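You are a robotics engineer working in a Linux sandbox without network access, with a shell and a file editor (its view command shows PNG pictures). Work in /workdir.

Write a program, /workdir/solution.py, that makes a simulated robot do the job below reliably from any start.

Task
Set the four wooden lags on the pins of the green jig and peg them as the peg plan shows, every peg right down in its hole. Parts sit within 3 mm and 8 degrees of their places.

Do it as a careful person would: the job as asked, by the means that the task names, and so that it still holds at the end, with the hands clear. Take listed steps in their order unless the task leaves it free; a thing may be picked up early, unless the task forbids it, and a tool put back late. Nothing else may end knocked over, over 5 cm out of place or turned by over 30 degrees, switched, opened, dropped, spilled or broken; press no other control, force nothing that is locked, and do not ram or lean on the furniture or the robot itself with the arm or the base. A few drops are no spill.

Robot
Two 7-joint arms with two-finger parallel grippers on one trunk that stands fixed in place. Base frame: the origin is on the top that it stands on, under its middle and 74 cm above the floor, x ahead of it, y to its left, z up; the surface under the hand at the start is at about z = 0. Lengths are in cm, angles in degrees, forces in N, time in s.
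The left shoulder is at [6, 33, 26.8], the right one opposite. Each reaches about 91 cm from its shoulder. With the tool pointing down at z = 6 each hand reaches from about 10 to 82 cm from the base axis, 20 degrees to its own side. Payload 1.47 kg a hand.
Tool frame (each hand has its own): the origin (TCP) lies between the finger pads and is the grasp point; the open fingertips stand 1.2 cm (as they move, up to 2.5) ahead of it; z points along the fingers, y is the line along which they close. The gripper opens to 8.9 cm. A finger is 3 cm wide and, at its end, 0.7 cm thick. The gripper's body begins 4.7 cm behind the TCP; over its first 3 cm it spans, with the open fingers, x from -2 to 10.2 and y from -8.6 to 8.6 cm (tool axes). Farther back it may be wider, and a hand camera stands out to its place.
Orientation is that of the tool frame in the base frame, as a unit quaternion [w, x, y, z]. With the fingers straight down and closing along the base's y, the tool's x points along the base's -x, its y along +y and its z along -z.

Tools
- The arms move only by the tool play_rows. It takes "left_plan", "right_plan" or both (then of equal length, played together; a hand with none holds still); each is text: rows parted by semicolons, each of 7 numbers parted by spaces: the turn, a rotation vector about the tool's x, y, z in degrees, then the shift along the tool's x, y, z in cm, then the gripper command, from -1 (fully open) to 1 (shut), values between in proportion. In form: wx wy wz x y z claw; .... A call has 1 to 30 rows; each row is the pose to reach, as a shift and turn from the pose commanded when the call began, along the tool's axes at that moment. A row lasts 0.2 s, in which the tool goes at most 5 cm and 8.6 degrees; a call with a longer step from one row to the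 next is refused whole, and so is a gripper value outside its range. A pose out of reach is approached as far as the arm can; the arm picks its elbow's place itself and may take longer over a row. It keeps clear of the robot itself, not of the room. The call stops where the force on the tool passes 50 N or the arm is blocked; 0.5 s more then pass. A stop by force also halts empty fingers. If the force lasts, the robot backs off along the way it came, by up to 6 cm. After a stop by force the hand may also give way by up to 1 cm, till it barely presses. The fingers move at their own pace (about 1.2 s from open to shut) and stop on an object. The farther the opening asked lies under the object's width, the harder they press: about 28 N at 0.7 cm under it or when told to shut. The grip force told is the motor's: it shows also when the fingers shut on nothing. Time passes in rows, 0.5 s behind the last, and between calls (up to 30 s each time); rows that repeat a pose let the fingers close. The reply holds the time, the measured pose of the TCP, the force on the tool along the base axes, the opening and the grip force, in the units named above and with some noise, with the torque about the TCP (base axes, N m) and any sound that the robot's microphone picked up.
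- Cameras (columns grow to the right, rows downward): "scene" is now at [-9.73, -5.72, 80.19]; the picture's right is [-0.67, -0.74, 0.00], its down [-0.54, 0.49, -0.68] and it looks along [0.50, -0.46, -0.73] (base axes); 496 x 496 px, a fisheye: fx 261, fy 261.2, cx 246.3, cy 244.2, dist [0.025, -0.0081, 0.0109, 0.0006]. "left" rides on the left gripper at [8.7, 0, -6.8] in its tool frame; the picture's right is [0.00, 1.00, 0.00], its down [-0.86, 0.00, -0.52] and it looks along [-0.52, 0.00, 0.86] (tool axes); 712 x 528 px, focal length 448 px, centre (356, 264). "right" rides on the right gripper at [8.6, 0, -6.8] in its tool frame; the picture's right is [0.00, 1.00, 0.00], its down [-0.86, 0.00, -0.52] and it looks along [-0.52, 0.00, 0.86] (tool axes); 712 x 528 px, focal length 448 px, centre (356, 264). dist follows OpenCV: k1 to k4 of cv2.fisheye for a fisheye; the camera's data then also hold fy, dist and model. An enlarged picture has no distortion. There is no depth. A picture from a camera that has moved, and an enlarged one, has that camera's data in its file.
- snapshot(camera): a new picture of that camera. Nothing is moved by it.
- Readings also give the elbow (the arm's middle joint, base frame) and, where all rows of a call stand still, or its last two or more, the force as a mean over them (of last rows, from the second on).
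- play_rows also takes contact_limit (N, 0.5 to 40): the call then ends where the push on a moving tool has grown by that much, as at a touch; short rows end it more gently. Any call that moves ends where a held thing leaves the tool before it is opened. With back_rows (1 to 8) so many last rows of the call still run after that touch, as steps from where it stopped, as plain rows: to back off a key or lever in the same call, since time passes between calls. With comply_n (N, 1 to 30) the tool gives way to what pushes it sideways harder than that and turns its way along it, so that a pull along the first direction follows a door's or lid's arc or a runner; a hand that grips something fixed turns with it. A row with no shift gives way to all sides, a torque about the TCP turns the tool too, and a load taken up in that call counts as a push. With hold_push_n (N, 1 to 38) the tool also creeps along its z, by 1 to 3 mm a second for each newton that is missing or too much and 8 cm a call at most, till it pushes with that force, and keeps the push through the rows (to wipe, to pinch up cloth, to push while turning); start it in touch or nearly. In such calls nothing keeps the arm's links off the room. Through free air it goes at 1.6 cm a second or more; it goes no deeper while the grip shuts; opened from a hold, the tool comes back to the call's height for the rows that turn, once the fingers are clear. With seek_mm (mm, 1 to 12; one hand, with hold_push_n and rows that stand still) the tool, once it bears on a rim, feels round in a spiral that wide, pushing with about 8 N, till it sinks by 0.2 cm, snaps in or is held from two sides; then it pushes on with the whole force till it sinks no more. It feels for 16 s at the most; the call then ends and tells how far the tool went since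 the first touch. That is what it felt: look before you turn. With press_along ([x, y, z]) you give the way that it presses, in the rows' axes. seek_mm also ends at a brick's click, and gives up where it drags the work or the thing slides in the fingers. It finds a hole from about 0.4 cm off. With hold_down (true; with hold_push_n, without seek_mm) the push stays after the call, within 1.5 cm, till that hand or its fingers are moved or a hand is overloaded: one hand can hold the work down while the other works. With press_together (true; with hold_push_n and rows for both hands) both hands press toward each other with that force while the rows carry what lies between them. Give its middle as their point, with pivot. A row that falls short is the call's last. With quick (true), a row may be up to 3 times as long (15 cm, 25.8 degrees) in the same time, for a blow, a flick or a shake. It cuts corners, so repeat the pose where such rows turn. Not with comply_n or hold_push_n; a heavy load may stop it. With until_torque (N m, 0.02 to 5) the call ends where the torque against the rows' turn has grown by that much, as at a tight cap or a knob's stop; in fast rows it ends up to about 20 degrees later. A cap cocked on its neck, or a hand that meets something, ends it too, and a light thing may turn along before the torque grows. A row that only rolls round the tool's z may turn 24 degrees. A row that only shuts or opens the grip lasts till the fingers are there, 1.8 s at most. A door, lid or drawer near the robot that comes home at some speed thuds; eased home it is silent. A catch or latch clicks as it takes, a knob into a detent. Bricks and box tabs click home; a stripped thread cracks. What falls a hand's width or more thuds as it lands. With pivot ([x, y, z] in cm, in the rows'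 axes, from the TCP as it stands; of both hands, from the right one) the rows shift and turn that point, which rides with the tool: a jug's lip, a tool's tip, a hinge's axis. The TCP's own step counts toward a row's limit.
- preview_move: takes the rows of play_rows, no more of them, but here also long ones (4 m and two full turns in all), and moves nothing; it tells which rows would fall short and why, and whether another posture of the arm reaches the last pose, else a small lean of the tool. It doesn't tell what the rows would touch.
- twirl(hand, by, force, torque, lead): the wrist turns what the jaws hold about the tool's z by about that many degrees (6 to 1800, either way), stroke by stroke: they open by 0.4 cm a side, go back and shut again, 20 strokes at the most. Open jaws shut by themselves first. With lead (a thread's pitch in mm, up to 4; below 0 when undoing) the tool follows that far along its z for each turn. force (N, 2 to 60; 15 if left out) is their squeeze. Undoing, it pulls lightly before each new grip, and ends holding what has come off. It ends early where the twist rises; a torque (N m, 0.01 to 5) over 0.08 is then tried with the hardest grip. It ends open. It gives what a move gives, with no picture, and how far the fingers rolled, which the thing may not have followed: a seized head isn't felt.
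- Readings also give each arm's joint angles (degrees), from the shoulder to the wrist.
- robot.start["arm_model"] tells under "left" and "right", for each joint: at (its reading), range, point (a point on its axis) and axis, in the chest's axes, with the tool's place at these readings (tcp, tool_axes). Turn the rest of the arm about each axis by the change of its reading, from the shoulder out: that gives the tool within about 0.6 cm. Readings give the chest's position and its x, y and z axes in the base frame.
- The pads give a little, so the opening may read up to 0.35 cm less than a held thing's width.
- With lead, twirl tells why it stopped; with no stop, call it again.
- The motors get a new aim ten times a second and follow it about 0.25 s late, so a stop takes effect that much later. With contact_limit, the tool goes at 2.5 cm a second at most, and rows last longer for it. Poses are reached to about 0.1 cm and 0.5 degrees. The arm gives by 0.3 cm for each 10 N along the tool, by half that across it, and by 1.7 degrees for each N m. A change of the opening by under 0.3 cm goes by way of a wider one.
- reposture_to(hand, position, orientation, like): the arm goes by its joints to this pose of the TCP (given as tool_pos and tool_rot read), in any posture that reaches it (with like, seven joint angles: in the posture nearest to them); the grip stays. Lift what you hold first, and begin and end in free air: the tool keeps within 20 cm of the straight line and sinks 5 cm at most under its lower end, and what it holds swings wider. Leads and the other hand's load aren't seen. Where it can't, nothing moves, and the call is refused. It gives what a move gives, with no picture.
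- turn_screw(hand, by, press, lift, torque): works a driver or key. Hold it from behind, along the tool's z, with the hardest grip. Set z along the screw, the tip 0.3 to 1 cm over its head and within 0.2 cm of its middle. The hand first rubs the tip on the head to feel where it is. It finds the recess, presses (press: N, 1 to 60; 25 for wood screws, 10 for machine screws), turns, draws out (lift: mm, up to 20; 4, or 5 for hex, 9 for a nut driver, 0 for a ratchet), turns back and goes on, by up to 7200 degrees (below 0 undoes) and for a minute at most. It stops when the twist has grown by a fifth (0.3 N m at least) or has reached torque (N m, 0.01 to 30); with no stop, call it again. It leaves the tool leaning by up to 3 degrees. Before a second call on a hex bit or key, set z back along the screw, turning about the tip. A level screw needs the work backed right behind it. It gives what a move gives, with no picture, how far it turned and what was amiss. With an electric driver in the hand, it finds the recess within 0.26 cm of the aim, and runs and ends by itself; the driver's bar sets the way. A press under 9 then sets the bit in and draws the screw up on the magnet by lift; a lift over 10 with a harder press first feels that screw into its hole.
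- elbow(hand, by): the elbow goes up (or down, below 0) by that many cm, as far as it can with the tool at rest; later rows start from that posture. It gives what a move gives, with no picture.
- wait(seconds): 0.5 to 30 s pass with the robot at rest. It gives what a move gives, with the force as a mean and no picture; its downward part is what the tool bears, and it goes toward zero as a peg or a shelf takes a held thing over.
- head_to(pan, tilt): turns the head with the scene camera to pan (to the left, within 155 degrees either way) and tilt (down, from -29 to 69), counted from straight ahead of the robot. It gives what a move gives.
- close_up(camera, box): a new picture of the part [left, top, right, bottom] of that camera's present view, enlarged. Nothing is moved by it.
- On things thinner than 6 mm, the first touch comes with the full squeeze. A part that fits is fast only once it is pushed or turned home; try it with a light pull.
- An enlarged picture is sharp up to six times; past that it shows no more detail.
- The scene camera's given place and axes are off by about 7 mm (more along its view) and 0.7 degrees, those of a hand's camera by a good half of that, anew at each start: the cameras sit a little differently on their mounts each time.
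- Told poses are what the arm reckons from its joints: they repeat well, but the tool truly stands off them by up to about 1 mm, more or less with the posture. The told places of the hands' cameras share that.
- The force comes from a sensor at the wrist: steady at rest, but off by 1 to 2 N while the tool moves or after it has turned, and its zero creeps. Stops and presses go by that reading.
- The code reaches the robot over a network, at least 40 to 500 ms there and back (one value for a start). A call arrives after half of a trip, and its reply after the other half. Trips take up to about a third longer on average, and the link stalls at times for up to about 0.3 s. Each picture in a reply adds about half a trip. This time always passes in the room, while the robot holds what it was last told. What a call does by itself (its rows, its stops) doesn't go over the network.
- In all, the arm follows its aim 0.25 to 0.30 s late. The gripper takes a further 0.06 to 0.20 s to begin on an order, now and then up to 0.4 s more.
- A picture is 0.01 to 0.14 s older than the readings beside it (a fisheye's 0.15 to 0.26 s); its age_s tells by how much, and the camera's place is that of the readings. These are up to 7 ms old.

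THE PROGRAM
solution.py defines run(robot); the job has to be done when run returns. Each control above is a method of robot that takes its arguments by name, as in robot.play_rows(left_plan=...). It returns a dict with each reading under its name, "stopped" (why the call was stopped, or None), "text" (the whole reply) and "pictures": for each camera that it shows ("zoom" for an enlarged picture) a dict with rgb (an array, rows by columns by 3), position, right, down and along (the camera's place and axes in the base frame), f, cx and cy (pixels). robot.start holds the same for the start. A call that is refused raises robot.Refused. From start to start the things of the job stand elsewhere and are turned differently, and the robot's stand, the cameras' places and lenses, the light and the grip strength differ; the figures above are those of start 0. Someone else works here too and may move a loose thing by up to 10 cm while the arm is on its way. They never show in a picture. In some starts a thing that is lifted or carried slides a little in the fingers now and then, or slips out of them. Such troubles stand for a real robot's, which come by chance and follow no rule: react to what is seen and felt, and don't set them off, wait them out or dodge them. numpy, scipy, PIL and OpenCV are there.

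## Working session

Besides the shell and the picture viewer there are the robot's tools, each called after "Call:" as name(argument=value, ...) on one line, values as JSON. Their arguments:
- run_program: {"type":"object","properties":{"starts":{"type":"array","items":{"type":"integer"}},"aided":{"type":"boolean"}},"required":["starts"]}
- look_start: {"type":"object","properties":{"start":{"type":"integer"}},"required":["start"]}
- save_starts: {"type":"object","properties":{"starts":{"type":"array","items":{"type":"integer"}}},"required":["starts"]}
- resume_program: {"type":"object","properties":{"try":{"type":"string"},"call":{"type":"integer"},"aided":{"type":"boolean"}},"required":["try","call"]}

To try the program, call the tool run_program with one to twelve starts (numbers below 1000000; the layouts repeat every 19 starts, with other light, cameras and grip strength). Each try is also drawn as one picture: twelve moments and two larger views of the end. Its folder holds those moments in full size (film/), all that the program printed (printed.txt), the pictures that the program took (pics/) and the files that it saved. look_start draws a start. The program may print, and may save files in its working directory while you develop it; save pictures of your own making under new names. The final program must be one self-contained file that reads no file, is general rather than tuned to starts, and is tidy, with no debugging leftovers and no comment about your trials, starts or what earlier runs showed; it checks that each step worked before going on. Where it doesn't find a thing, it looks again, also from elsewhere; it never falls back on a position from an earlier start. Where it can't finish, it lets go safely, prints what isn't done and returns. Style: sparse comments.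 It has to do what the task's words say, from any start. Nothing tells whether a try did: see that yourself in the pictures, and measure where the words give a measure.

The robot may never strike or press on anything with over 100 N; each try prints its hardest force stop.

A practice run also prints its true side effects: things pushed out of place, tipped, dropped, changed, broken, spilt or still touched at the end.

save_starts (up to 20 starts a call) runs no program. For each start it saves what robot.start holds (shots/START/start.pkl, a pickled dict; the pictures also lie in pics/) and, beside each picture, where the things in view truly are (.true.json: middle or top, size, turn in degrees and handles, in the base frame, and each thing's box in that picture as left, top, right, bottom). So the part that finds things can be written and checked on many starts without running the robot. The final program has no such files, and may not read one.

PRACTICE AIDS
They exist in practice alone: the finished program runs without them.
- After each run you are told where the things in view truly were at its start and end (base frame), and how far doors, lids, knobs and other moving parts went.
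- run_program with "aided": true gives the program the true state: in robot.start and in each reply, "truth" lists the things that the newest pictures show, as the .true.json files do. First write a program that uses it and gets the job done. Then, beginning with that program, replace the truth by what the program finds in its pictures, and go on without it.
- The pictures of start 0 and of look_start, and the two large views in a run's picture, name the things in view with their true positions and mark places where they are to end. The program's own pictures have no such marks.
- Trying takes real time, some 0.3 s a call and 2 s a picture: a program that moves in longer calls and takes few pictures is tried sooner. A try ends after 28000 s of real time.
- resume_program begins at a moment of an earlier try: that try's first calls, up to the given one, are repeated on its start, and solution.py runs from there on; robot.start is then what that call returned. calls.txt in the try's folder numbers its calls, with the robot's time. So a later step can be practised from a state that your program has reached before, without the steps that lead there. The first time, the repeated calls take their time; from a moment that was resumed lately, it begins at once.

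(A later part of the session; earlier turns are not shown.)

```bash
cd /workdir && cat dev/src/a_geo.py dev/src/b_arm.py && cat dev/build.py
```

```text
"""Set the four lags on the jig's pins and peg them as the plan shows.

Lengths are in cm and angles in degrees; a pose is a 4 x 4 matrix. The frame of a lag or a peg lies
in the middle of its top face, z up and, for a lag, x along it. The jig's frame lies on the bench
under its middle, x from the front row to the back, y toward its yellow stripe.
"""
import contextlib
import copy
import functools
import itertools
from collections import namedtuple
from dataclasses import dataclass

import cv2
import numpy as np
from numpy.linalg import inv, norm
from scipy import ndimage
from scipy.optimize import least_squares
from scipy.sparse.csgraph import dijkstra
from scipy.spatial import cKDTree
from scipy.spatial.transform import Rotation

LAG_HALF, LAG_HEIGHT = (10.6, 1.3), 1.4
HOLES = np.array([-9.4, -6.9, -4.6, -2.3, 0, 2.3, 4.6, 6.9, 9.4])
HOLE_RADIUS = 0.405
JIG_HALF, PLATE_TOP, PIN_TOP, SEAT_TOP = (9.9, 12.42), 1.13, 3.37, 3.0
ROWS, GAPS, PINS = np.array([-6.3, -2.1, 2.1, 6.3]), np.array([-4.2, 0, 4.2]), HOLES[[0, -1]]
RAIL_HALF, RAIL_TOP = (8.13, 0.745), 1.6
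STRIPE_AT, STRIPE_HALF = 11.71, (7.82, 0.51)
RACK_HALF, RACK_TOP = (10.0, 6.0), 1.8
PEG_RADIUS, HEAD, SHANK = 0.65, 2.0, 1.3
BENCH_EDGE, CARD_TOP = -3.0, 26.5
PANEL_HALF, PLAN_ROWS, PLAN_COLUMNS = (11.78, 16.05), np.linspace(-6.67, 8.8, 4), np.linspace(8.83, -9.67, 7)

FULL_OPENING = 8.88
TRAVEL_FLOOR = 5.6
BODY_MARGIN = 2.0
UP = np.array([0.0, 0.0, 1.0])


class Setback(Exception):
    """A step did not work; the job goes on after a fresh look."""


class NoWay(Setback):
    """The arm cannot get to a place."""


# Geometry

def turn(axis, angle):
    """Rotation matrices about a coordinate axis."""
    c, s = np.cos(np.radians(angle)), np.sin(np.radians(angle))
    i, j = (axis + 1) % 3, (axis + 2) % 3
    R = np.zeros(np.shape(angle) + (3, 3))
    R[..., axis, axis], R[..., i, i], R[..., j, j], R[..., j, i], R[..., i, j] = 1, c, c, s, -s
    return R


def pose(at=(0, 0, 0), axes=np.eye(3)):
    T = np.eye(4)
    T[:3, :3], T[:3, 3] = axes, at
    return T


def level(x=0, y=0, z=0, yaw=0):
    return pose((x, y, z), turn(2, yaw))


def twist(v):
    return pose(v[:3], Rotation.from_rotvec(v[3:6], degrees=True).as_matrix())


def untwist(T):
    return np.r_[T[:3, 3], Rotation.from_matrix(T[:3, :3]).as_rotvec(degrees=True)]


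def place(T, points):
    return np.asarray(points, float) @ T[:3, :3].T + T[:3, 3]


def yaw_of(T):
    return np.degrees(np.arctan2(T[1, 0], T[0, 0]))


def tilt_of(T):
    return np.degrees(np.arccos(np.clip(T[2, 2], -1, 1)))


def levelled(T, z):
    return level(T[0, 3], T[1, 3], z, yaw_of(T))


def raised(T, height):
    return pose(UP * height) @ T


def shifted(T, shifts):
    frames = np.tile(T, (len(shifts), 1, 1))
    frames[:, :3, 3] += shifts
    return frames


def backed(tools, height):
    """Tool poses drawn upward along the faces of their fingers."""
    way = UP - tools[..., 2:3, 1] * tools[..., :3, 1]
    tools = tools.copy()
    tools[..., :3, 3] += height * way / np.maximum(way[..., 2:], 0.4)
    return tools


def rolled(T, angle):
    return T @ pose(axes=turn(0, angle))


def distance(a, b):
    return norm(a[:2, 3] - b[:2, 3])


def wrap(angle):
    return (angle + 180) % 360 - 180


def unit(v):
    return v / (norm(v, axis=-1, keepdims=True) + 1e-9)


def direction(bearing, slant):
    return (turn(2, bearing) @ turn(1, slant))[:, 2]


def circle(count):
    return turn(2, (np.arange(count) + 0.5) * 360 / count)[:, :, 0]


def grid(xs, ys, zs):
    return np.array(list(itertools.product(xs, ys, zs)), float)


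def squares(reach, step):
    ticks = np.arange(-reach, reach + step / 2, step)
    return grid(ticks, ticks, [0])


def outside(side, over):
    return np.where((side > 0) & (over > 0), np.hypot(side, over), np.maximum(side, over))


class Block(namedtuple('Block', 'frame half radius depth')):
    """A box with rounded corners that reaches down from its frame."""

    def beside(self, points):
        d = abs((points[..., :3] - self.frame[:3, 3]) @ self.frame[:3, :2]) - self.half
        return outside(d[..., 0], d[..., 1]) - self.radius

    def gap(self, points):
        height = (points[..., :3] - self.frame[:3, 3]) @ self.frame[:3, 2]
        return outside(self.beside(points), np.maximum(height, -height - self.depth))


def stump(frame, half, radius, top):
    return Block(levelled(frame, top), half, radius, top + 50)


class Wedge(namedtuple('Wedge', 'block face')):
    """What lies of a block behind a sloping face."""

    def gap(self, points):
        return np.maximum(self.block.gap(points), place(inv(self.face), points[..., :3])[..., 2])


class Footprints(namedtuple('Footprints', 'tree top')):
    """Things of unknown shape, given by points of the bench that they cover."""

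    def gap(self, points):
        return outside(self.tree.query(points[..., :2], distance_upper_bound=6)[0] - 0.4, points[..., 2] - self.top)


def ball_gap(a, b):
    """Least gap between two sets of balls, given as rows of x, y, z and radius."""
    a, b = a[..., :, None, :], b[..., None, :, :]
    return (norm(a[..., :3] - b[..., :3], axis=-1) - a[..., 3] - b[..., 3]).min((-1, -2))


def block_gap(balls, blocks):
    gaps = [(block.gap(balls) - balls[..., 3]).min(-1) for block in blocks]
    return np.min(gaps + [np.full(balls.shape[:-2], 99.0)], axis=0)


def carry(frames, balls):
    """Balls moved by one pose or by a stack of poses."""
    balls = np.asarray(balls, float)
    centres = balls[:, :3] @ np.swapaxes(frames[..., :3, :3], -1, -2) + frames[..., None, :3, 3]
    return np.concatenate([centres, np.broadcast_to(balls[:, 3:], centres.shape[:-1] + (1,))], -1)


def balls_at(points, radius=0.0):
    return np.c_[points, np.full(len(points), radius)]


def lowest(balls):
    return (balls[..., 2] - balls[..., 3]).min(-1)


# The robot

LINK_BALLS = [
    [(0, 0, -8, 4.6), (0, -1, -3, 4.8), (0, -1.5, 0, 4.9), (0, 2, 0, 4.9)],
    [(0, 6, 0, 5.0), (0, 7, 5, 5.0), (0, 7, 10, 4.8), (0, 4, 13, 4.8), (0, 0, 13, 4.6), (0, 0, 18, 4.5)],
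    [(0, 0, -6.3, 4.5), (2.5, 1, -2.8, 4.6), (5.25, 2, 0, 4.6), (5.25, -3, 0, 4.6)],
    [(0, -7.5, 0, 4.6), (-4, -7.5, 3.5, 4.2), (-7.75, -6.5, 7.5, 4.4), (-7.75, -1, 10, 4.6), (-7.75, 0, 14, 4.3)],
    [(0, 0, -16, 4.3), (0, -1.5, -11.5, 4.3), (0, -4.5, -6, 3.8), (0, -4.5, 0, 4.0)],
    [(0, 0.5, 0, 4.0), (-4, 0, 0, 4.0), (-7.6, 0, -1, 4.4), (-7.6, 0, 3, 4.2), (-7.6, 0, 7, 4.2)]]
DRAWN_IN = (-30, 0, 135, 0, 75)
POLE_BALLS = np.vstack([[(0, 0, 2, 4.6), (3, 0, 10, 3.4), (-2, 0, 10, 3.4), (-14, 0, 78, 9)],
                        np.linspace((-1, 0, 12, 2.2), (-16, 0, 75, 2.2), 16)])


def finger_points(opening, side):
    """Points on the edges of one finger, in the tool frame."""
    pad = side * opening / 2
    faces = [pad, pad + side * 0.8]
    return np.vstack([grid(np.linspace(-1.25, 1.25, 6), faces, [2.5]),
                      grid([-1.5, 1.5], faces, [2.25, 1.6, 1, 0.3, -1.6]),
                      grid([-1.5, 0, 1.5], [pad + side * 1.6], [0.3]),
                      grid([-1.5, 1.5], [pad + side * 2.3], [-1.8])])


def finger_retreat(opening):
    """How far the fingertips draw back as the gripper opens."""
    return 1.3 * (opening / FULL_OPENING) ** 2.6


@functools.lru_cache
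def hand_balls(opening):
    knuckle = 5.0 + 0.39 * opening
    edges = [finger_points(opening, 1), finger_points(opening, -1),
             grid([-0.8, 0.8], [-knuckle, knuckle], [-4, -6]), grid([-2, 2], [-5.2, -2, 2, 5.2], [-4.7]),
             grid([-5.6], [-1.7, 0, 1.7], [-7.5, -10, -12.3]), grid([-2.5, 2.5], [-5.3, 5.3], [-9, -13])]
    return np.vstack([balls_at(np.vstack(edges)), [(8.5, 0, -6.8, 2.0), (6, 0, -9.5, 1.2), (0, 0, -12.5, 4.0)]])


class Chain:
    """Kinematics of one arm."""
    AXES = (2, 1, 2, 1, 2, 1, 2)

    def __init__(self, start, hand):
        model = start['arm_model'][hand]
        self.signs = np.where(np.array(self.AXES) == 2, np.sign(model['axis'][0][2]), 1.0)
        self.limits = np.array(model['range'])
        points = np.array(model['point'] + [model['tcp']]) + start['chest position']
        R, self.steps = np.eye(3), [points[0]]
        for k, axis in enumerate(self.AXES):
            R = R @ turn(axis, self.signs[k] * model['at'][k])
            self.steps.append(R.T @ (points[k + 1] - points[k]))
        self.tool = pose(self.steps[7], Rotation.from_matrix(R.T @ np.array(model['tool_axes']).T).as_matrix())
        self.shoulder = points[0]

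    def frames(self, joints):
        """The poses of the seven links and of the tool."""
        angles = np.asarray(joints) * self.signs
        T, frames = np.eye(4), []
        for k, axis in enumerate(self.AXES):
            step = np.broadcast_to(pose(self.steps[k]), angles.shape[:-1] + (4, 4)).copy()
            step[..., :3, :3] = turn(axis, angles[..., k])
            T = T @ step
            frames.append(T)
        return frames + [T @ self.tool]

    def postures(self, T):
        """Elbow-up postures that reach a tool pose, one for each angle of the last joint."""
        q7 = np.arange(-172, 172.1, 2.0)
        upper, fore = self.steps[2] + self.steps[3], self.steps[4]
        flange = T @ inv(self.tool)
        R6 = flange[:3, :3] @ turn(2, -q7)
        wrist = flange[:3, 3] - R6 @ self.steps[6] - self.shoulder
        w6 = np.einsum('nji,nj->ni', R6, wrist)
        found = []
        with np.errstate(invalid='ignore'):
            bend = np.arccos(((wrist ** 2).sum(1) - upper @ upper - fore @ fore) / (2 * norm(upper) * norm(fore)))
            q4 = np.degrees(bend + np.arctan2(upper[0], upper[2]) - np.arctan2(fore[0], fore[2]))
            w4 = turn(1, -q4) @ upper + fore
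            spread = np.arccos(w4[:, 2] / np.hypot(w6[:, 0], w6[:, 2]))
            for side in (1, -1):
                q6 = wrap(np.degrees(side * spread - np.arctan2(w6[:, 0], w6[:, 2])))
                w5 = np.einsum('nij,nj->ni', turn(1, q6), w6)
                q5 = wrap(np.degrees(np.arctan2(w4[:, 1], w4[:, 0]) - np.arctan2(w5[:, 1], w5[:, 0])))
                R3 = R6 @ turn(1, -q6) @ turn(2, -q5) @ turn(1, -q4)
                q1, q2, q3 = np.degrees([np.arctan2(R3[:, 1, 2], R3[:, 0, 2]), np.arccos(R3[:, 2, 2]),
                                         np.arctan2(R3[:, 2, 1], -R3[:, 2, 0])])
                found += [np.c_[q1, q2, q3, q4, q5, q6, q7], np.c_[wrap(q1 + 180), -q2, wrap(q3 + 180), q4, q5, q6, q7]]
        q = np.vstack(found) * self.signs
        return q[self.allows(q)]

    def allows(self, q):
        inside = ((q > self.limits[:, 0] + 2.5) & (q < self.limits[:, 1] - 2.5)).all(1)
        return inside & (abs(q[:, 2]) < 95) & (abs(q[:, 4]) < 110) & (q[:, 5] > 12) & (q[:, 5] < 128)


class Arm:
    """The right arm: where it is free to go, and its moves."""

    def __init__(self, robot):
        self.robot, self.reading = robot, robot.start
        self.chain, self.left = Chain(robot.start, 'right'), Chain(robot.start, 'left')
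        self.column = stump(pose(self.chain.shoulder), (0, 0), 4.9, 22)
        self.stands = [self.column, stump(self.column.frame, (0, 0), 6.4, 7.3),
                       stump(pose(self.left.shoulder), (0, 0), 6.4, 22), stump(level(-16), (10, 22), 0, 22)]
        self.fixed_balls = POLE_BALLS
        self.tall_things = []
        self.floor, self.far_edge = 27.0, 52.0
        self.load, self.refused = np.zeros((0, 4)), np.zeros((0, 7))
        self.aim, self.claw = self.measured(), -1.0
        self.random = np.random.default_rng(0)

    @property
    def joints(self):
        return np.array(self.reading['right_joint angles'])

    @property
    def opening(self):
        return self.reading['right_opening']

    def measured(self, hand='right'):
        axes = Rotation.from_quat(np.roll(self.reading[hand + '_tool_rot'], -1)).as_matrix()
        return pose(self.reading[hand + '_tool_pos'], axes)

    def clearance(self, joints, opening, load=(), travelling=False):
        """Room to spare, for each posture, toward the robot itself and toward tall things."""
        frames = self.chain.frames(joints)
        links = [carry(frame, balls) for frame, balls in zip(frames, LINK_BALLS)]
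        hand = carry(frames[-1], hand_balls(opening))
        inner, limbs = np.concatenate(links[:2], 1), np.concatenate(links[1:], 1)
        outer = np.concatenate([links[4][:, 2:], links[5], hand], 1)
        whole = np.concatenate([limbs, hand], 1)
        bulk = whole if travelling else np.concatenate([limbs, hand[:, hand_balls(opening)[:, 2] < 0]], 1)
        gaps = [block_gap(outer, self.stands) - BODY_MARGIN, ball_gap(outer, inner) - BODY_MARGIN,
                ball_gap(whole, self.near_balls(whole)) - BODY_MARGIN, block_gap(bulk, self.tall_things) - 1,
                lowest(limbs) - 8, self.far_edge - (whole[..., 0] + whole[..., 3]).max(1),
                abs(joints[:, None] - self.refused).max(2).min(1, initial=99) / 4 - 2]
        if travelling:
            gaps.append(lowest(hand) - self.floor)
        if len(load):
            held = carry(frames[-1], load)
            gaps += [block_gap(held, [self.column] + self.tall_things) - 1, lowest(held) - self.floor,
                     ball_gap(held, self.fixed_balls) - 1, ball_gap(held, inner) - 1]
        return np.min(gaps, axis=0)

    def near_balls(self, balls):
        low, high = balls[..., :3].min((0, 1)), balls[..., :3].max((0, 1))
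        centres = self.fixed_balls[:, :3]
        away = norm(centres - np.clip(centres, low, high), axis=1) - self.fixed_balls[:, 3]
        return self.fixed_balls[away <= max(9, away.min())]

    def best_posture(self, T, opening, like=None):
        """The cost and the joint angles of the easiest clear posture for a pose, or infinity and None."""
        q = self.chain.postures(T)
        cost = (abs(q[:, 2]) / 60 + np.maximum(q[:, 3] - 168, 0) ** 2 / 30 + np.maximum(abs(q[:, 6]) - 160, 0) / 12
                + np.maximum(abs(q[:, 1]) - 55, 0) / 20 + np.maximum(30 - q[:, 5], 0) / 15)
        if like is not None:
            cost = cost + abs(q - like).max(1, initial=0) / 15
        order = np.argsort(cost)
        for batch in (order[:3], order[3::2]):
            if len(batch):
                room = self.clearance(q[batch], opening)
                total = np.where(room > 0, cost[batch] + 2 * np.maximum(1.2 - room, 0), np.inf)
                if np.isfinite(total.min()):
                    return total.min(), q[batch][total.argmin()]
        return np.inf, None

    def route(self, goal):
        """Postures that lead to the goal by clear, straight joint moves; none if no way is found."""
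        ends = np.array([self.joints, goal])
        slack = np.minimum(self.clearance(ends, self.opening, self.load, True) - 0.1, 0)

        def clear(q):
            nearness = np.clip(1.3 - abs(q[:, None] - ends).max(2) / 20, 0, 1)
            return self.clearance(q, self.opening, self.load, True) >= (slack * nearness).min(1)

        def passable(a, b):
            line = np.linspace(a, b, int(abs(a - b).max() / 2.5) + 3)
            return clear(line[1::5]).all() and clear(line).all()

        if passable(*ends):
            return [goal]
        nodes = [*ends, *(np.r_[q[0], DRAWN_IN, q[6]] for q in ends)]
        for q, (out, rise) in itertools.product(ends, [(0, 3), (3, 1), (3, 6), (0, 12), (6, 14)]):
            T = self.chain.frames(q)[-1]
            outward = unit((T[:3, 3] - self.chain.shoulder) * [1, 1, 0])
            _, freer = self.best_posture(pose(out * outward + rise * UP) @ T, self.opening, q)
            nodes += [] if freer is None else [freer]
        pairs = np.array(nodes)[self.random.integers(len(nodes), size=(2, 300))]
        share = np.clip(self.random.random((300, 1)) + self.random.normal(0, 0.2, (300, 7)), 0, 1)
        extra = pairs[0] + share * (pairs[1] - pairs[0]) + self.random.normal(0, 8, (300, 7))
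        extra = extra[self.chain.allows(extra)]
        nodes = np.vstack([nodes, extra[clear(extra)][:50]])
        steps = nodes[:, None] - nodes
        costs = abs(steps).max(2) + 0.4 * norm(steps, axis=2) + 35
        checked = set()
        for _ in range(600):
            length, before = dijkstra(costs, indices=0, return_predecessors=True)
            if np.isinf(length[1]):
                break
            path = [1]
            while path[0]:
                path.insert(0, before[path[0]])
            for a, b in zip(path, path[1:]):
                if (a, b) not in checked and not passable(nodes[a], nodes[b]):
                    costs[a, b] = costs[b, a] = np.inf
                    break
                checked.add((a, b))
            else:
                return list(nodes[path[1:]])
        return []

    def travel(self, goal):
        """Follows a route; a hop that is refused is halved, and the end of a short one is shunned from then on."""
        hops = self.route(goal) or self.route(goal)
        if not hops:
            raise NoWay('found no clear way')
        while hops:
            T = self.chain.frames(hops[0])[-1]
            quaternion = np.roll(Rotation.from_matrix(T[:3, :3]).as_quat(), 1)
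            try:
                self.reading = self.robot.reposture_to(hand='right', position=T[:3, 3].tolist(),
                                                       orientation=quaternion.tolist(), like=hops[0].tolist())
            except self.robot.Refused:
                if abs(hops[0] - self.joints).max() < 30:
                    self.refused = np.vstack([self.refused, hops[0]])
                    raise NoWay('the way was refused') from None
                hops.insert(0, (hops[0] + self.joints) / 2)
            else:
                hops.pop(0)
                self.arrive(T)

    def arrive(self, T, may_stop=False):
        """Notes the pose now commanded and checks that the move and the load came through."""
        off = untwist(inv(T) @ self.measured())
        error = max(norm(off[:3]), norm(off[3:]) / 4)
        self.aim = self.measured() if error > 0.2 else T
        if len(self.load) and self.opening < 0.4:
            self.load = self.load[:0]
            raise Setback('the part slipped out of the fingers')
        if (error > 1.2 or self.reading['stopped']) and not may_stop:
            raise Setback(f"a move fell short ({self.reading['stopped'] or 'out of reach'})")

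    @staticmethod
    def rows(start, poses, claw, step=3.0, rest=0):
        lines, last = [], np.zeros(6)
        for T in poses:
            v = untwist(inv(start) @ T)
            count = int(max(norm(v[:3] - last[:3]) / step, norm(v[3:] - last[3:]) / 6)) + 1
            lines += list(np.linspace(last, v, count + 1)[1:])
            last = v
        return ';'.join(' '.join(f'{x:.3f}' for x in (*v[3:], *v[:3], claw)) for v in lines + [last] * rest)

    def glide(self, *poses, step=2.0):
        self.reading = self.robot.play_rows(right_plan=self.rows(self.aim, poses, self.claw, step))
        self.arrive(poses[-1])

    def feel(self, T, force):
        """Goes straight toward a pose till something pushes back; returns how much of the way is left."""
        way = T[:3, 3] - self.aim[:3, 3]
        plan = self.rows(self.aim, [T], self.claw, max(0.25, norm(way) / 12))
        self.reading = self.robot.play_rows(right_plan=plan, contact_limit=force)
        left = (T[:3, 3] - self.measured()[:3, 3]) @ unit(way)
        self.arrive(pose(-left * unit(way)) @ T if self.reading['stopped'] else T, may_stop=True)
        return left

    def feel_round(self, force, width):
        """Bears down on a rim and feels round in a spiral till the held part sinks; False if it jams."""
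        self.reading = self.robot.play_rows(right_plan=self.rows(self.aim, [self.aim], self.claw), hold_push_n=force,
                                            seek_mm=10 * width, press_along=(-self.aim[2, :3]).tolist())
        self.arrive(self.measured(), may_stop=True)
        return 'limit' not in (self.reading['stopped'] or '')

    def set_opening(self, width):
        claw = float(np.clip(1 - 2 * width / FULL_OPENING, -1, 1))
        if claw != self.claw:
            self.claw, self.reading = claw, self.robot.play_rows(right_plan=self.rows(self.aim, [self.aim], claw))

    def release(self, width):
        self.load = self.load[:0]
        self.set_opening(width)

    def over(self, T, opening, load=()):
        """The pose above T from which the hand can travel."""
        low = lowest(carry(T, np.vstack([hand_balls(opening), *load])))
        return backed(T, max(self.floor + 0.5 - low, 0))

    def rise(self):
        top = self.over(self.aim, self.opening, self.load)
        if top[2, 3] - self.aim[2, 3] > 0.3:
            self.glide(top, step=1.2)

    def park_left(self):
        """Takes the left hand up and over to its own side."""
        start = self.measured('left')
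        side = pose(self.left.shoulder + [27, 0, 25], start[:3, :3])
        way = [pose(UP * max(38 - start[2, 3], 1)) @ start, side]
        self.reading = self.robot.play_rows(left_plan=self.rows(start, way, -1, 4.5))
        frames = self.left.frames(self.reading['left_joint angles'])
        links = [carry(frame, balls) for frame, balls in zip(frames, LINK_BALLS)]
        self.fixed_balls = np.vstack([POLE_BALLS, *links, carry(frames[-1], [(0, 0, -7, 10.5)])])


"""python3 dev/build.py [final] [extra files...]: lines holding only a note(...) call are dropped from the final build"""
import sys, glob, re
args=sys.argv[1:]
final='final' in args
extra=[a for a in args if a!='final']
parts=[open(f).read().rstrip('\n')+'\n' for f in sorted(glob.glob('/workdir/dev/src/*.py'))]
s='\n\n'.join(parts)
open('/workdir/dev/lib.py','w').write(s+'\n\ndef note(*a):\n    if VERBOSE: print(*a)\nVERBOSE=False\n')
if final:
    s=''.join(l for l in s.splitlines(True) if not re.match(r'\s*note\(',l))
else:
    s+=''.join('\n\n'+open(f).read() for f in extra)+open('/workdir/dev/hook.py').read()
open('/workdir/solution.py','w').write(s)
compile(s,'solution.py','exec')
print(len(s.splitlines()),'lines')
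```

```bash
cd /workdir && cat dev/src/c_eye.py dev/src/d_fit.py dev/src/e_parts.py
```

```text
# The hand camera

class Picture:
    """One picture of the hand camera, with the part that the fingers hide marked off."""

    def __init__(self, eye, shot, reading):
        self.eye, self.rgb, opening = eye, np.asarray(shot['rgb'], np.float32), reading['right_opening']
        self.tool = pose(reading['right_tool_pos'], (camera_pose(shot) @ inv(eye.mount))[:3, :3])
        self.focal, self.centre = shot['f'], np.array([shot['cx'], shot['cy']]) - 0.5
        self.free = np.zeros(self.rgb.shape[:2], np.uint8)
        self.free[4:-4, 4:-4] = 1
        for side in (1, -1):
            finger = finger_points(opening, side) - UP * finger_retreat(opening)
            corners = self.pixels(place(self.tool, finger))
            self.hide(np.vstack([corners, corners + [side * 12, -8], corners + [side * 150, 300]]))

    def hide(self, corners):
        cv2.fillConvexPoly(self.free, cv2.convexHull(corners.round().astype(np.int32)), 0)

    def without(self, things):
        """A copy in which convex things, each given by its corners, are marked off too."""
        other = copy.copy(self)
        other.free = self.free.copy()
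        for corners in things:
            other.hide(np.vstack([self.pixels(corners) + 2 * way[:2] for way in circle(4)]))
        return other

    @property
    def frame(self):
        return self.tool @ self.eye.mount @ self.eye.correction

    def pixels(self, points, frame=None):
        local = place(inv(self.frame if frame is None else frame), points)
        return self.centre + self.focal * local[..., :2] / np.maximum(local[..., 2:], 0.5)

    def on_level(self, pixels, z):
        flat = (np.asarray(pixels, float) - self.centre) / self.focal
        rays = np.concatenate([flat, np.ones_like(flat[..., :1])], -1) @ self.frame[:3, :3].T
        return self.frame[:3, 3] + rays * (z - self.frame[2, 3]) / np.minimum(rays[..., 2:], -0.05)

    def scale(self, frame):
        return self.focal / norm(frame[:3, 3] - self.frame[:3, 3])

    def scale_at(self, z):
        return self.scale(pose(self.on_level(self.centre, z)))

    def sees(self, points):
        return sample(self.free, self.pixels(points)) > 0


def camera_pose(shot):
    axes = np.array([shot['right'], shot['down'], shot['along']]).T
    return pose(shot['position'], Rotation.from_matrix(axes).as_matrix())


def sample(image, pixels):
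    count = pixels.size // 2
    spots = np.resize(np.r_[pixels.ravel(), 0, 0].astype(np.float32), (count // 512 + 1, 512, 2))
    values = cv2.remap(image, spots, None, cv2.INTER_LINEAR, borderMode=cv2.BORDER_REPLICATE)
    return values.reshape(-1, *image.shape[2:])[:count].reshape(pixels.shape[:-1] + image.shape[2:])


class Eye:
    """The right hand's camera: its place on the hand, and where to hold it."""

    def __init__(self, robot, arm):
        self.robot, self.arm = robot, arm
        self.mount = inv(arm.measured()) @ camera_pose(robot.start['pictures']['right'])
        self.correction = np.eye(4)

    def snap(self):
        return Picture(self, self.robot.snapshot(camera='right')['pictures']['right'], self.arm.reading)

    def viewpoint(self, target, away, heading):
        """The tool pose from which the camera looks back at a point, the picture's top toward the heading."""
        slant = Rotation.from_rotvec(unit(np.cross(UP, away)) * np.arccos(unit(away)[2])).as_matrix()
        return pose(target + away, slant @ turn(2, heading - 90) @ turn(0, 180)) @ inv(self.mount)

    def look(self, target, distance, bearing=0, slant=0, headings=range(0, 360, 20), blocks=()):
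        """Takes a picture of a point, from as near the given direction as the arm and a free sight allow."""
        arm, wanted = self.arm, direction(bearing, slant)
        ways = np.array([wanted] + [direction(b, s) for b in range(0, 360, 30) for s in (12, 24, 36)])
        sights = target + ways[:, None] * np.geomspace(1, distance, 12)[:, None]
        room = np.min([block.gap(sights) for block in [*blocks, *arm.stands, *arm.tall_things]], axis=(0, 2))
        costs = 9 * norm(ways - wanted, axis=1) + 8 * np.clip(0.6 - room, 0, 1.5)
        options = [(np.inf, None)]
        for k in np.argsort(costs):
            for heading in headings if costs[k] + 1.5 < options[0][0] else ():
                cost, q = arm.best_posture(self.viewpoint(target, distance * ways[k], heading), FULL_OPENING)
                if q is not None and arm.clearance(q[None], FULL_OPENING, travelling=True)[0] > 0:
                    options.append((costs[k] + cost + abs(q - arm.joints).max() / 90, q))
            options.sort(key=lambda option: option[0])
        for _, q in options[:-1][:3]:
            try:
                arm.travel(q)
            except NoWay:
                continue
            arm.set_opening(FULL_OPENING)
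            return self.snap()
        return None

    def views(self, *stops, **options):
        """Pictures from those of the stops that are in reach, each taken only when it is wanted."""
        return filter(None, (self.look(*stop, **options) for stop in stops))
# Fitting models to pictures. A model is a list of convex shapes, each with a mix of red, green and
# blue that is stronger inside it than around it; some show only from the side that they face.

Shape = namedtuple('Shape', 'corners colour count facing', defaults=[None])
Fit = namedtuple('Fit', 'frame share')
SLID, MOVED, FLAT, RAISED = (0, 1), (0, 1, 2), (0, 1, 5), (0, 1, 2, 5)
TIPPED, PITCHED, FREE = (0, 1, 2, 3, 4), (0, 1, 2, 4, 5), (0, 1, 2, 3, 4, 5)


def slab(half, heights, x=0.0, y=0.0):
    return grid([x - half[0], x + half[0]], [y - half[1], y + half[1]], heights)


def disc(radius, z, x=0.0, y=0.0):
    return circle(32) * radius + [x, y, z]


def outline(picture, model, frame):
    """Points on a model's outlines, the way inward from each in the picture, and their colours."""
    points, inward, colours = [], [], []
    camera = unit(place(inv(frame), picture.frame[:3, 3]))
    for corners, colour, count, facing in model:
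        if facing is not None and camera @ facing < 0.3:
            continue
        pixels = picture.pixels(place(frame, corners))
        ring = cv2.convexHull(pixels.astype(np.float32), returnPoints=False).ravel()
        ring = np.r_[ring, ring[0]]
        steps = np.diff(pixels[ring], axis=0)
        gone = np.r_[0, np.cumsum(norm(steps, axis=1) + 1e-6)]
        spots = np.interp((np.arange(count) + 0.5) / count * gone[-1], gone, np.arange(len(ring)))
        k = spots.astype(int)
        points.append(corners[ring[k]] + (spots - k)[:, None] * np.diff(corners[ring], axis=0)[k])
        inward.append(unit(steps[k]) @ [[0, 1], [-1, 0]])
        colours += [colour] * count
    return np.vstack(points), np.vstack(inward), np.array(colours, np.float32)


def likeness(picture, model, frames, width=2.0):
    """For each of several nearby poses, how well the picture's edges agree with the model (at most 1)."""
    frames = np.asarray(frames)
    points, inward, colours = outline(picture, model, frames[len(frames) // 2])
    pixels = picture.pixels(carry(frames, balls_at(points))[..., :3])
    inside, outside = sample(picture.rgb, pixels + width * inward), sample(picture.rgb, pixels - width * inward)
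    contrast = ((inside - outside) * colours).sum(-1) / ((inside + outside).mean(-1) + 20)
    seen = sample(picture.free, pixels) > 0
    return (np.tanh(8 * contrast) * seen).sum(1) / np.maximum(seen.sum(1), 0.25 * len(points))


def likeliest(pictures, model, frames, step):
    """The best of poses that lie about a step apart."""
    scores = np.mean([likeness(p, model, frames, max(1.5, 0.8 * step * p.scale(frames[0]))) for p in pictures], axis=0)
    return Fit(frames[scores.argmax()], scores.max())


def best_shift(pictures, model, frame, reach, step):
    return likeliest(pictures, model, shifted(frame, squares(reach, step)), step)


def best_of(fits):
    return max(fits, key=lambda candidate: candidate.share, default=Fit(None, 0))


def edges(picture, model, frame, reach):
    """The visible outline points, the steepest edge near each, the way across it and whether it is distinct."""
    traced = outline(picture, model, frame)
    points, inward, colours = (part[picture.sees(place(frame, traced[0]))] for part in traced)
    pixels = picture.pixels(place(frame, points))
    span = int(2 * max(reach * picture.scale(frame), 2)) + 4
    offsets = np.arange(-span, span + 1) / 2
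    profile = sample(picture.rgb, pixels[:, None] + offsets[:, None] * inward[:, None])
    slope = ndimage.gaussian_filter1d((profile * colours[:, None]).sum(-1), 1.6, order=1, axis=1, mode='nearest')
    peak = slope[:, 4:-4].argmax(1) + 4
    low, top, high = (slope[np.arange(len(peak)), peak + k] for k in (-1, 0, 1))
    offset = offsets[peak] + np.clip((high - low) / np.maximum(2 * top - low - high, 1e-6), -1, 1) / 4
    return points, pixels + offset[:, None] * inward, inward, (top > 0.9) & (top >= np.maximum(low, high))


def misfit(pictures, found, frame, nudge=np.eye(4)):
    """Distances in pixels between the edges found and the model's."""
    return np.concatenate([((picture.pixels(place(frame, points), picture.frame @ nudge) - pixels) * inward).sum(1)[ok]
                           for picture, (points, pixels, inward, ok) in zip(pictures, found)])


def solve(errors, count):
    rough = least_squares(errors, np.zeros(count), loss='soft_l1', max_nfev=15).x
    return least_squares(errors, rough, loss='cauchy', f_scale=0.7, max_nfev=15).x


def fit(pictures, model, frame, free=FLAT, reach=0.3):
    """Refines a pose along its free axes; the share is that of the visible outline which lies on an edge."""
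    axes = np.eye(6)[list(free)]
    stiffness = axes @ [0.5, 0.5, 0.5, 0.03, 0.03, 0.03]
    for window in (reach, reach / 2, min(reach / 2, 0.08)):
        found = [edges(picture, model, frame, window) for picture in pictures]
        step = solve(lambda v: np.r_[misfit(pictures, found, frame @ twist(v @ axes)), v * stiffness], len(axes))
        frame = frame @ twist(step @ axes)
    visible = max(sum(len(points) for points, *_ in found), 0.2 * sum(shape.count for shape in model))
    tolerance = max(1.3, 0.07 * pictures[0].scale(frame))
    return Fit(frame, (abs(misfit(pictures, found, frame)) < tolerance).sum() / visible)

# The things of the job: how they look, and how the parts are held

LIGHT, DARK, COOL, GREY, DIM = (1, 0, 0), (-1, 0, 0), (-1, 0, 1.15), (1, -1.7, 0.7), (0, -1, 0)
JIG_RIM = ([Shape(slab(STRIPE_HALF, [PLATE_TOP], y=STRIPE_AT), LIGHT, 80),
            Shape(slab(JIG_HALF, [0.05, PLATE_TOP - 0.05]), COOL, 120)]
           + [Shape(disc(0.36, z, x, y), LIGHT, 14) for x, y, z in slab((9.07, 11.57), [1.3])])
JIG = (JIG_RIM + [Shape(slab(RAIL_HALF, [PLATE_TOP, RAIL_TOP], y=y), GREY, 40) for y in PINS]
       + [Shape(disc(0.283, z, x, y), LIGHT, 12) for x, y, z in grid(ROWS, PINS, [PIN_TOP])])
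LAG_HOLES = [Shape(disc(HOLE_RADIUS, 0, x), DARK, 16) for x in HOLES]
LAG_FACE = [Shape(slab(LAG_HALF, [0]), LIGHT, 100)] + LAG_HOLES
TO_EDGE = pose((0, LAG_HALF[1], -LAG_HEIGHT / 2), turn(0, -90))
LAG_EDGE = ([Shape(slab((LAG_HALF[0], LAG_HEIGHT / 2), [0]), LIGHT, 100)]
            + [Shape(place(inv(TO_EDGE), hole.corners) * [1, -side, 1], DARK, 12, (0, side, 0))
               for hole in LAG_HOLES for side in (1, -1)])
RACK = [Shape(slab(RACK_HALF, [0, RACK_TOP]), COOL, 100)]
RACK_HOLES = grid(np.linspace(-8, 8, 5), [-4, 0, 4], [RACK_TOP])
PEG_HEAD = [Shape(np.vstack([disc(0.53, 0), disc(PEG_RADIUS, -0.35), disc(PEG_RADIUS, -HEAD)]), DIM, 40)]
GLINTING_HEAD = [PEG_HEAD[0]._replace(colour=(0, -2, 2))]
WHOLE_PEG = PEG_HEAD + [Shape(np.vstack([disc(0.38, -HEAD), disc(0.38, -3), disc(0.27, -HEAD - SHANK)]), DIM, 20)]
PEG_SKIN = np.vstack([disc(radius, -depth)[::2] for radius, depths in (
    (0.27, [0, 3.3]), (0.53, [0]), (PEG_RADIUS, np.linspace(0.35, HEAD, 7)), (0.38, [2.4, 2.7, 3])) for depth in depths])
PLAN = ([Shape(slab(PANEL_HALF, [0]), DARK, 120), Shape(slab((10, 0.47), [0], 1, 15.2), LIGHT, 30)]
        + [Shape(slab((1.93, 14.5), [0], x, -0.45), LIGHT, 50) for x in PLAN_ROWS])

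FINGER_EDGES = np.vstack([grid(np.linspace(-1.25, 1.25, 13), [0, 0.8], [2.5]),
                          grid([-1.5, 1.5], [0, 0.8], np.arange(2.25, -2, -0.22)),
                          grid([-1.5, 1.5], [1.6], np.arange(0.3, -2, -0.4))])
Grip = namedtuple('Grip', 'cost hold width opening release short slack', defaults=[0, 0])
Kind = namedtuple('Kind', 'name half radius depth model balls turns rests grips')
ENDS = [level(), level(yaw=180)]
LYING = pose(PEG_RADIUS * UP, turn(1, 90))
IN_RACK = 'in the rack'


@dataclass(eq=False)
class Part:
    """A lag or a peg where it is, or where it might go. Its place is a row, a hole, IN_RACK or None."""
    kind: Kind
    frame: np.ndarray
    place: object = None
    cost: float = 0.0

    @property
    def is_lag(self):
        return self.kind.name == 'lag'

    @property
    def block(self):
        return Block(self.frame, self.kind.half, self.kind.radius, self.kind.depth)

    @property
    def middle(self):
        return place(self.frame, -self.kind.depth / 2 * UP)

    @property
    def top(self):
        return carry(self.frame, self.kind.balls)[:, 2:].sum(1).max()


def pinch(x, z, lean):
    """A tool pose in a part's frame, given by the place of the fingers' lower corner."""
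    axes = turn(0, 180) @ turn(1, lean)
    return pose([x, 0, z] - axes @ [-1.5, 0, 2.5], axes)


def skim(hold):
    """A hold on a peg that lies with its x down, sunk till the fingertips just clear the ground."""
    return level(PEG_RADIUS - 0.12 - place(hold, finger_points(0, 1))[:, 0].max()) @ hold


def lag_kind(width, depth, model, rolls):
    half = LAG_HALF[0], width / 2
    balls = balls_at(grid(np.linspace(-half[0], half[0], 15), [-half[1], half[1]], [0, -depth]))
    rests = [raised(rest, -lowest(carry(rest, balls))) for rest in (rolled(level(), roll) for roll in rolls)]
    grips = [Grip(0.7 * abs(x) + abs(lean - 25) / 20 + 3 * (1.3 - play), pinch(x - 0.4, -1.2, lean),
                  width, width + play, width + 0.7)
             for x in (0, -2, 2, -3.5, 3.5, -4.5, -5.5, 5.5, -6.5, -7.5, 7.5, -9)
             for lean in (25, 35, 42, 12, 0, 50) for play in (1.3, 0.6)]
    return Kind('lag', half, 0, depth, model, balls, ENDS, rests, sorted(grips, key=lambda grip: grip.cost))


def peg_kind(name):
    """A peg is held upright, by the head's very end to be stood up, or anyhow to be laid elsewhere."""
    across = 2 * PEG_RADIUS, 2.5, 1.75
    grips = [Grip(cost, pinch(-0.5, z, lean), *across) for cost, z, lean in
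             ((0, -1.7, 35), (1, -1.7, 42), (2, -1.7, 22), (3, -1.8, 50), (4, -1.2, 35), (5, -1.2, 15))]
    grips += [Grip(6, skim(pinch(0, -2.55, lean)), *across, short=0.6) for lean in (52, 45, 60)]
    lengthwise = pose(-(HEAD + SHANK) / 2 * UP, turn(1, -90) @ turn(2, -90))
    for flip in ENDS:
        grips += [Grip(9 + abs(lean - 90) / 30, skim(pinch(0, z, lean) @ flip), *across)
                  for z, lean in ((-2.5, 90), (-3, 68), (-1.9, 112), (-3, 45), (-2.05, 135))]
        grips += [Grip(11 + lean / 30, skim(lengthwise @ end @ pinch(x, 0, lean) @ flip), HEAD + SHANK, 4.3, 3.9)
                  for x, lean in ((-1.5, 0), (-0.55, 0), (-0.4, 20), (-0.3, 35), (0, 45)) for end in ENDS]
    balls = np.array([(0, 0, -0.65, 0.65), (0, 0, -1.5, 0.65), (0, 0, -2.4, 0.38), (0, 0, -2.95, 0.35)])
    return Kind(name, (0, 0), PEG_RADIUS, HEAD + SHANK, PEG_HEAD, balls, [level(yaw=yaw) for yaw in range(0, 360, 10)],
                [LYING, level(z=HEAD + SHANK)], sorted(grips, key=lambda grip: grip.cost))


def pinch_doubt(skins):
    """How unsure it is that the pads hold a body fast, for each set of its surface points in the tool frame."""
    x, y, z = np.moveaxis(skins, -1, 0)
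    beyond = np.max([abs(x) - 1.5, z - 2.5, (abs(x) + z - 3.75) / 2 ** 0.5], axis=0)
    slope = 0.4 * np.maximum(beyond + 0.2, 0) + 0.1 * norm((skins - skins.mean(1, keepdims=True))[..., ::2], axis=2)
    contacts = np.arange(len(skins)), np.argmax([y - slope, -y - slope], axis=2)
    askew = np.maximum(0.9 - unit(np.subtract(*skins[contacts]))[:, 1], 0)
    covered = (beyond < -0.1).mean(1)
    return np.where(covered > 0.1, 3 * (beyond[contacts] + 0.1).clip(0).sum(0) + 8 * askew + 4 * (1 - covered), np.inf)


def makeshift_grip(peg, axes, blocks):
    """The best grip on a peg with the tool turned a given way, however the peg lies; None if there is no room."""
    tool = pose(peg.middle, axes)
    skin = place(inv(tool) @ peg.frame, PEG_SKIN)
    width = np.ptp(skin[:, 1])
    opening = round(width + 0.9, 1)
    fingers = balls_at(np.vstack([(FINGER_EDGES + [0, opening / 2, 0]) * [1, side, 1] for side in (1, -1)]))
    shifts = grid(np.arange(-2.4, 2.5, 0.12), [width / 2 - skin[:, 1].max()], np.arange(1.6, 3.5, 0.12))
    for points in (fingers[fingers[:, 2] > 1][::5], fingers):
        room = block_gap(carry(shifted(tool, -shifts @ axes.T), points), blocks)
        shifts, room = shifts[room > 0.08], room[room > 0.08]
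    costs = 13 + 8 * np.maximum(0.22 - room, 0) + pinch_doubt(skin + shifts[:, None])
    if np.isinf(costs.min(initial=np.inf)):
        return None
    hold = inv(peg.frame) @ tool @ pose(-shifts[costs.argmin()])
    return Grip(costs.min(), hold, 2.1, opening, max(opening, 4), slack=1.2)


LAG = lag_kind(2 * LAG_HALF[1], LAG_HEIGHT, LAG_FACE, [0])
LAG_ON_EDGE = lag_kind(LAG_HEIGHT, 2 * LAG_HALF[1], LAG_EDGE, [42])
BLACK_PEG, RED_PEG = peg_kind('black peg'), peg_kind('red peg')
```

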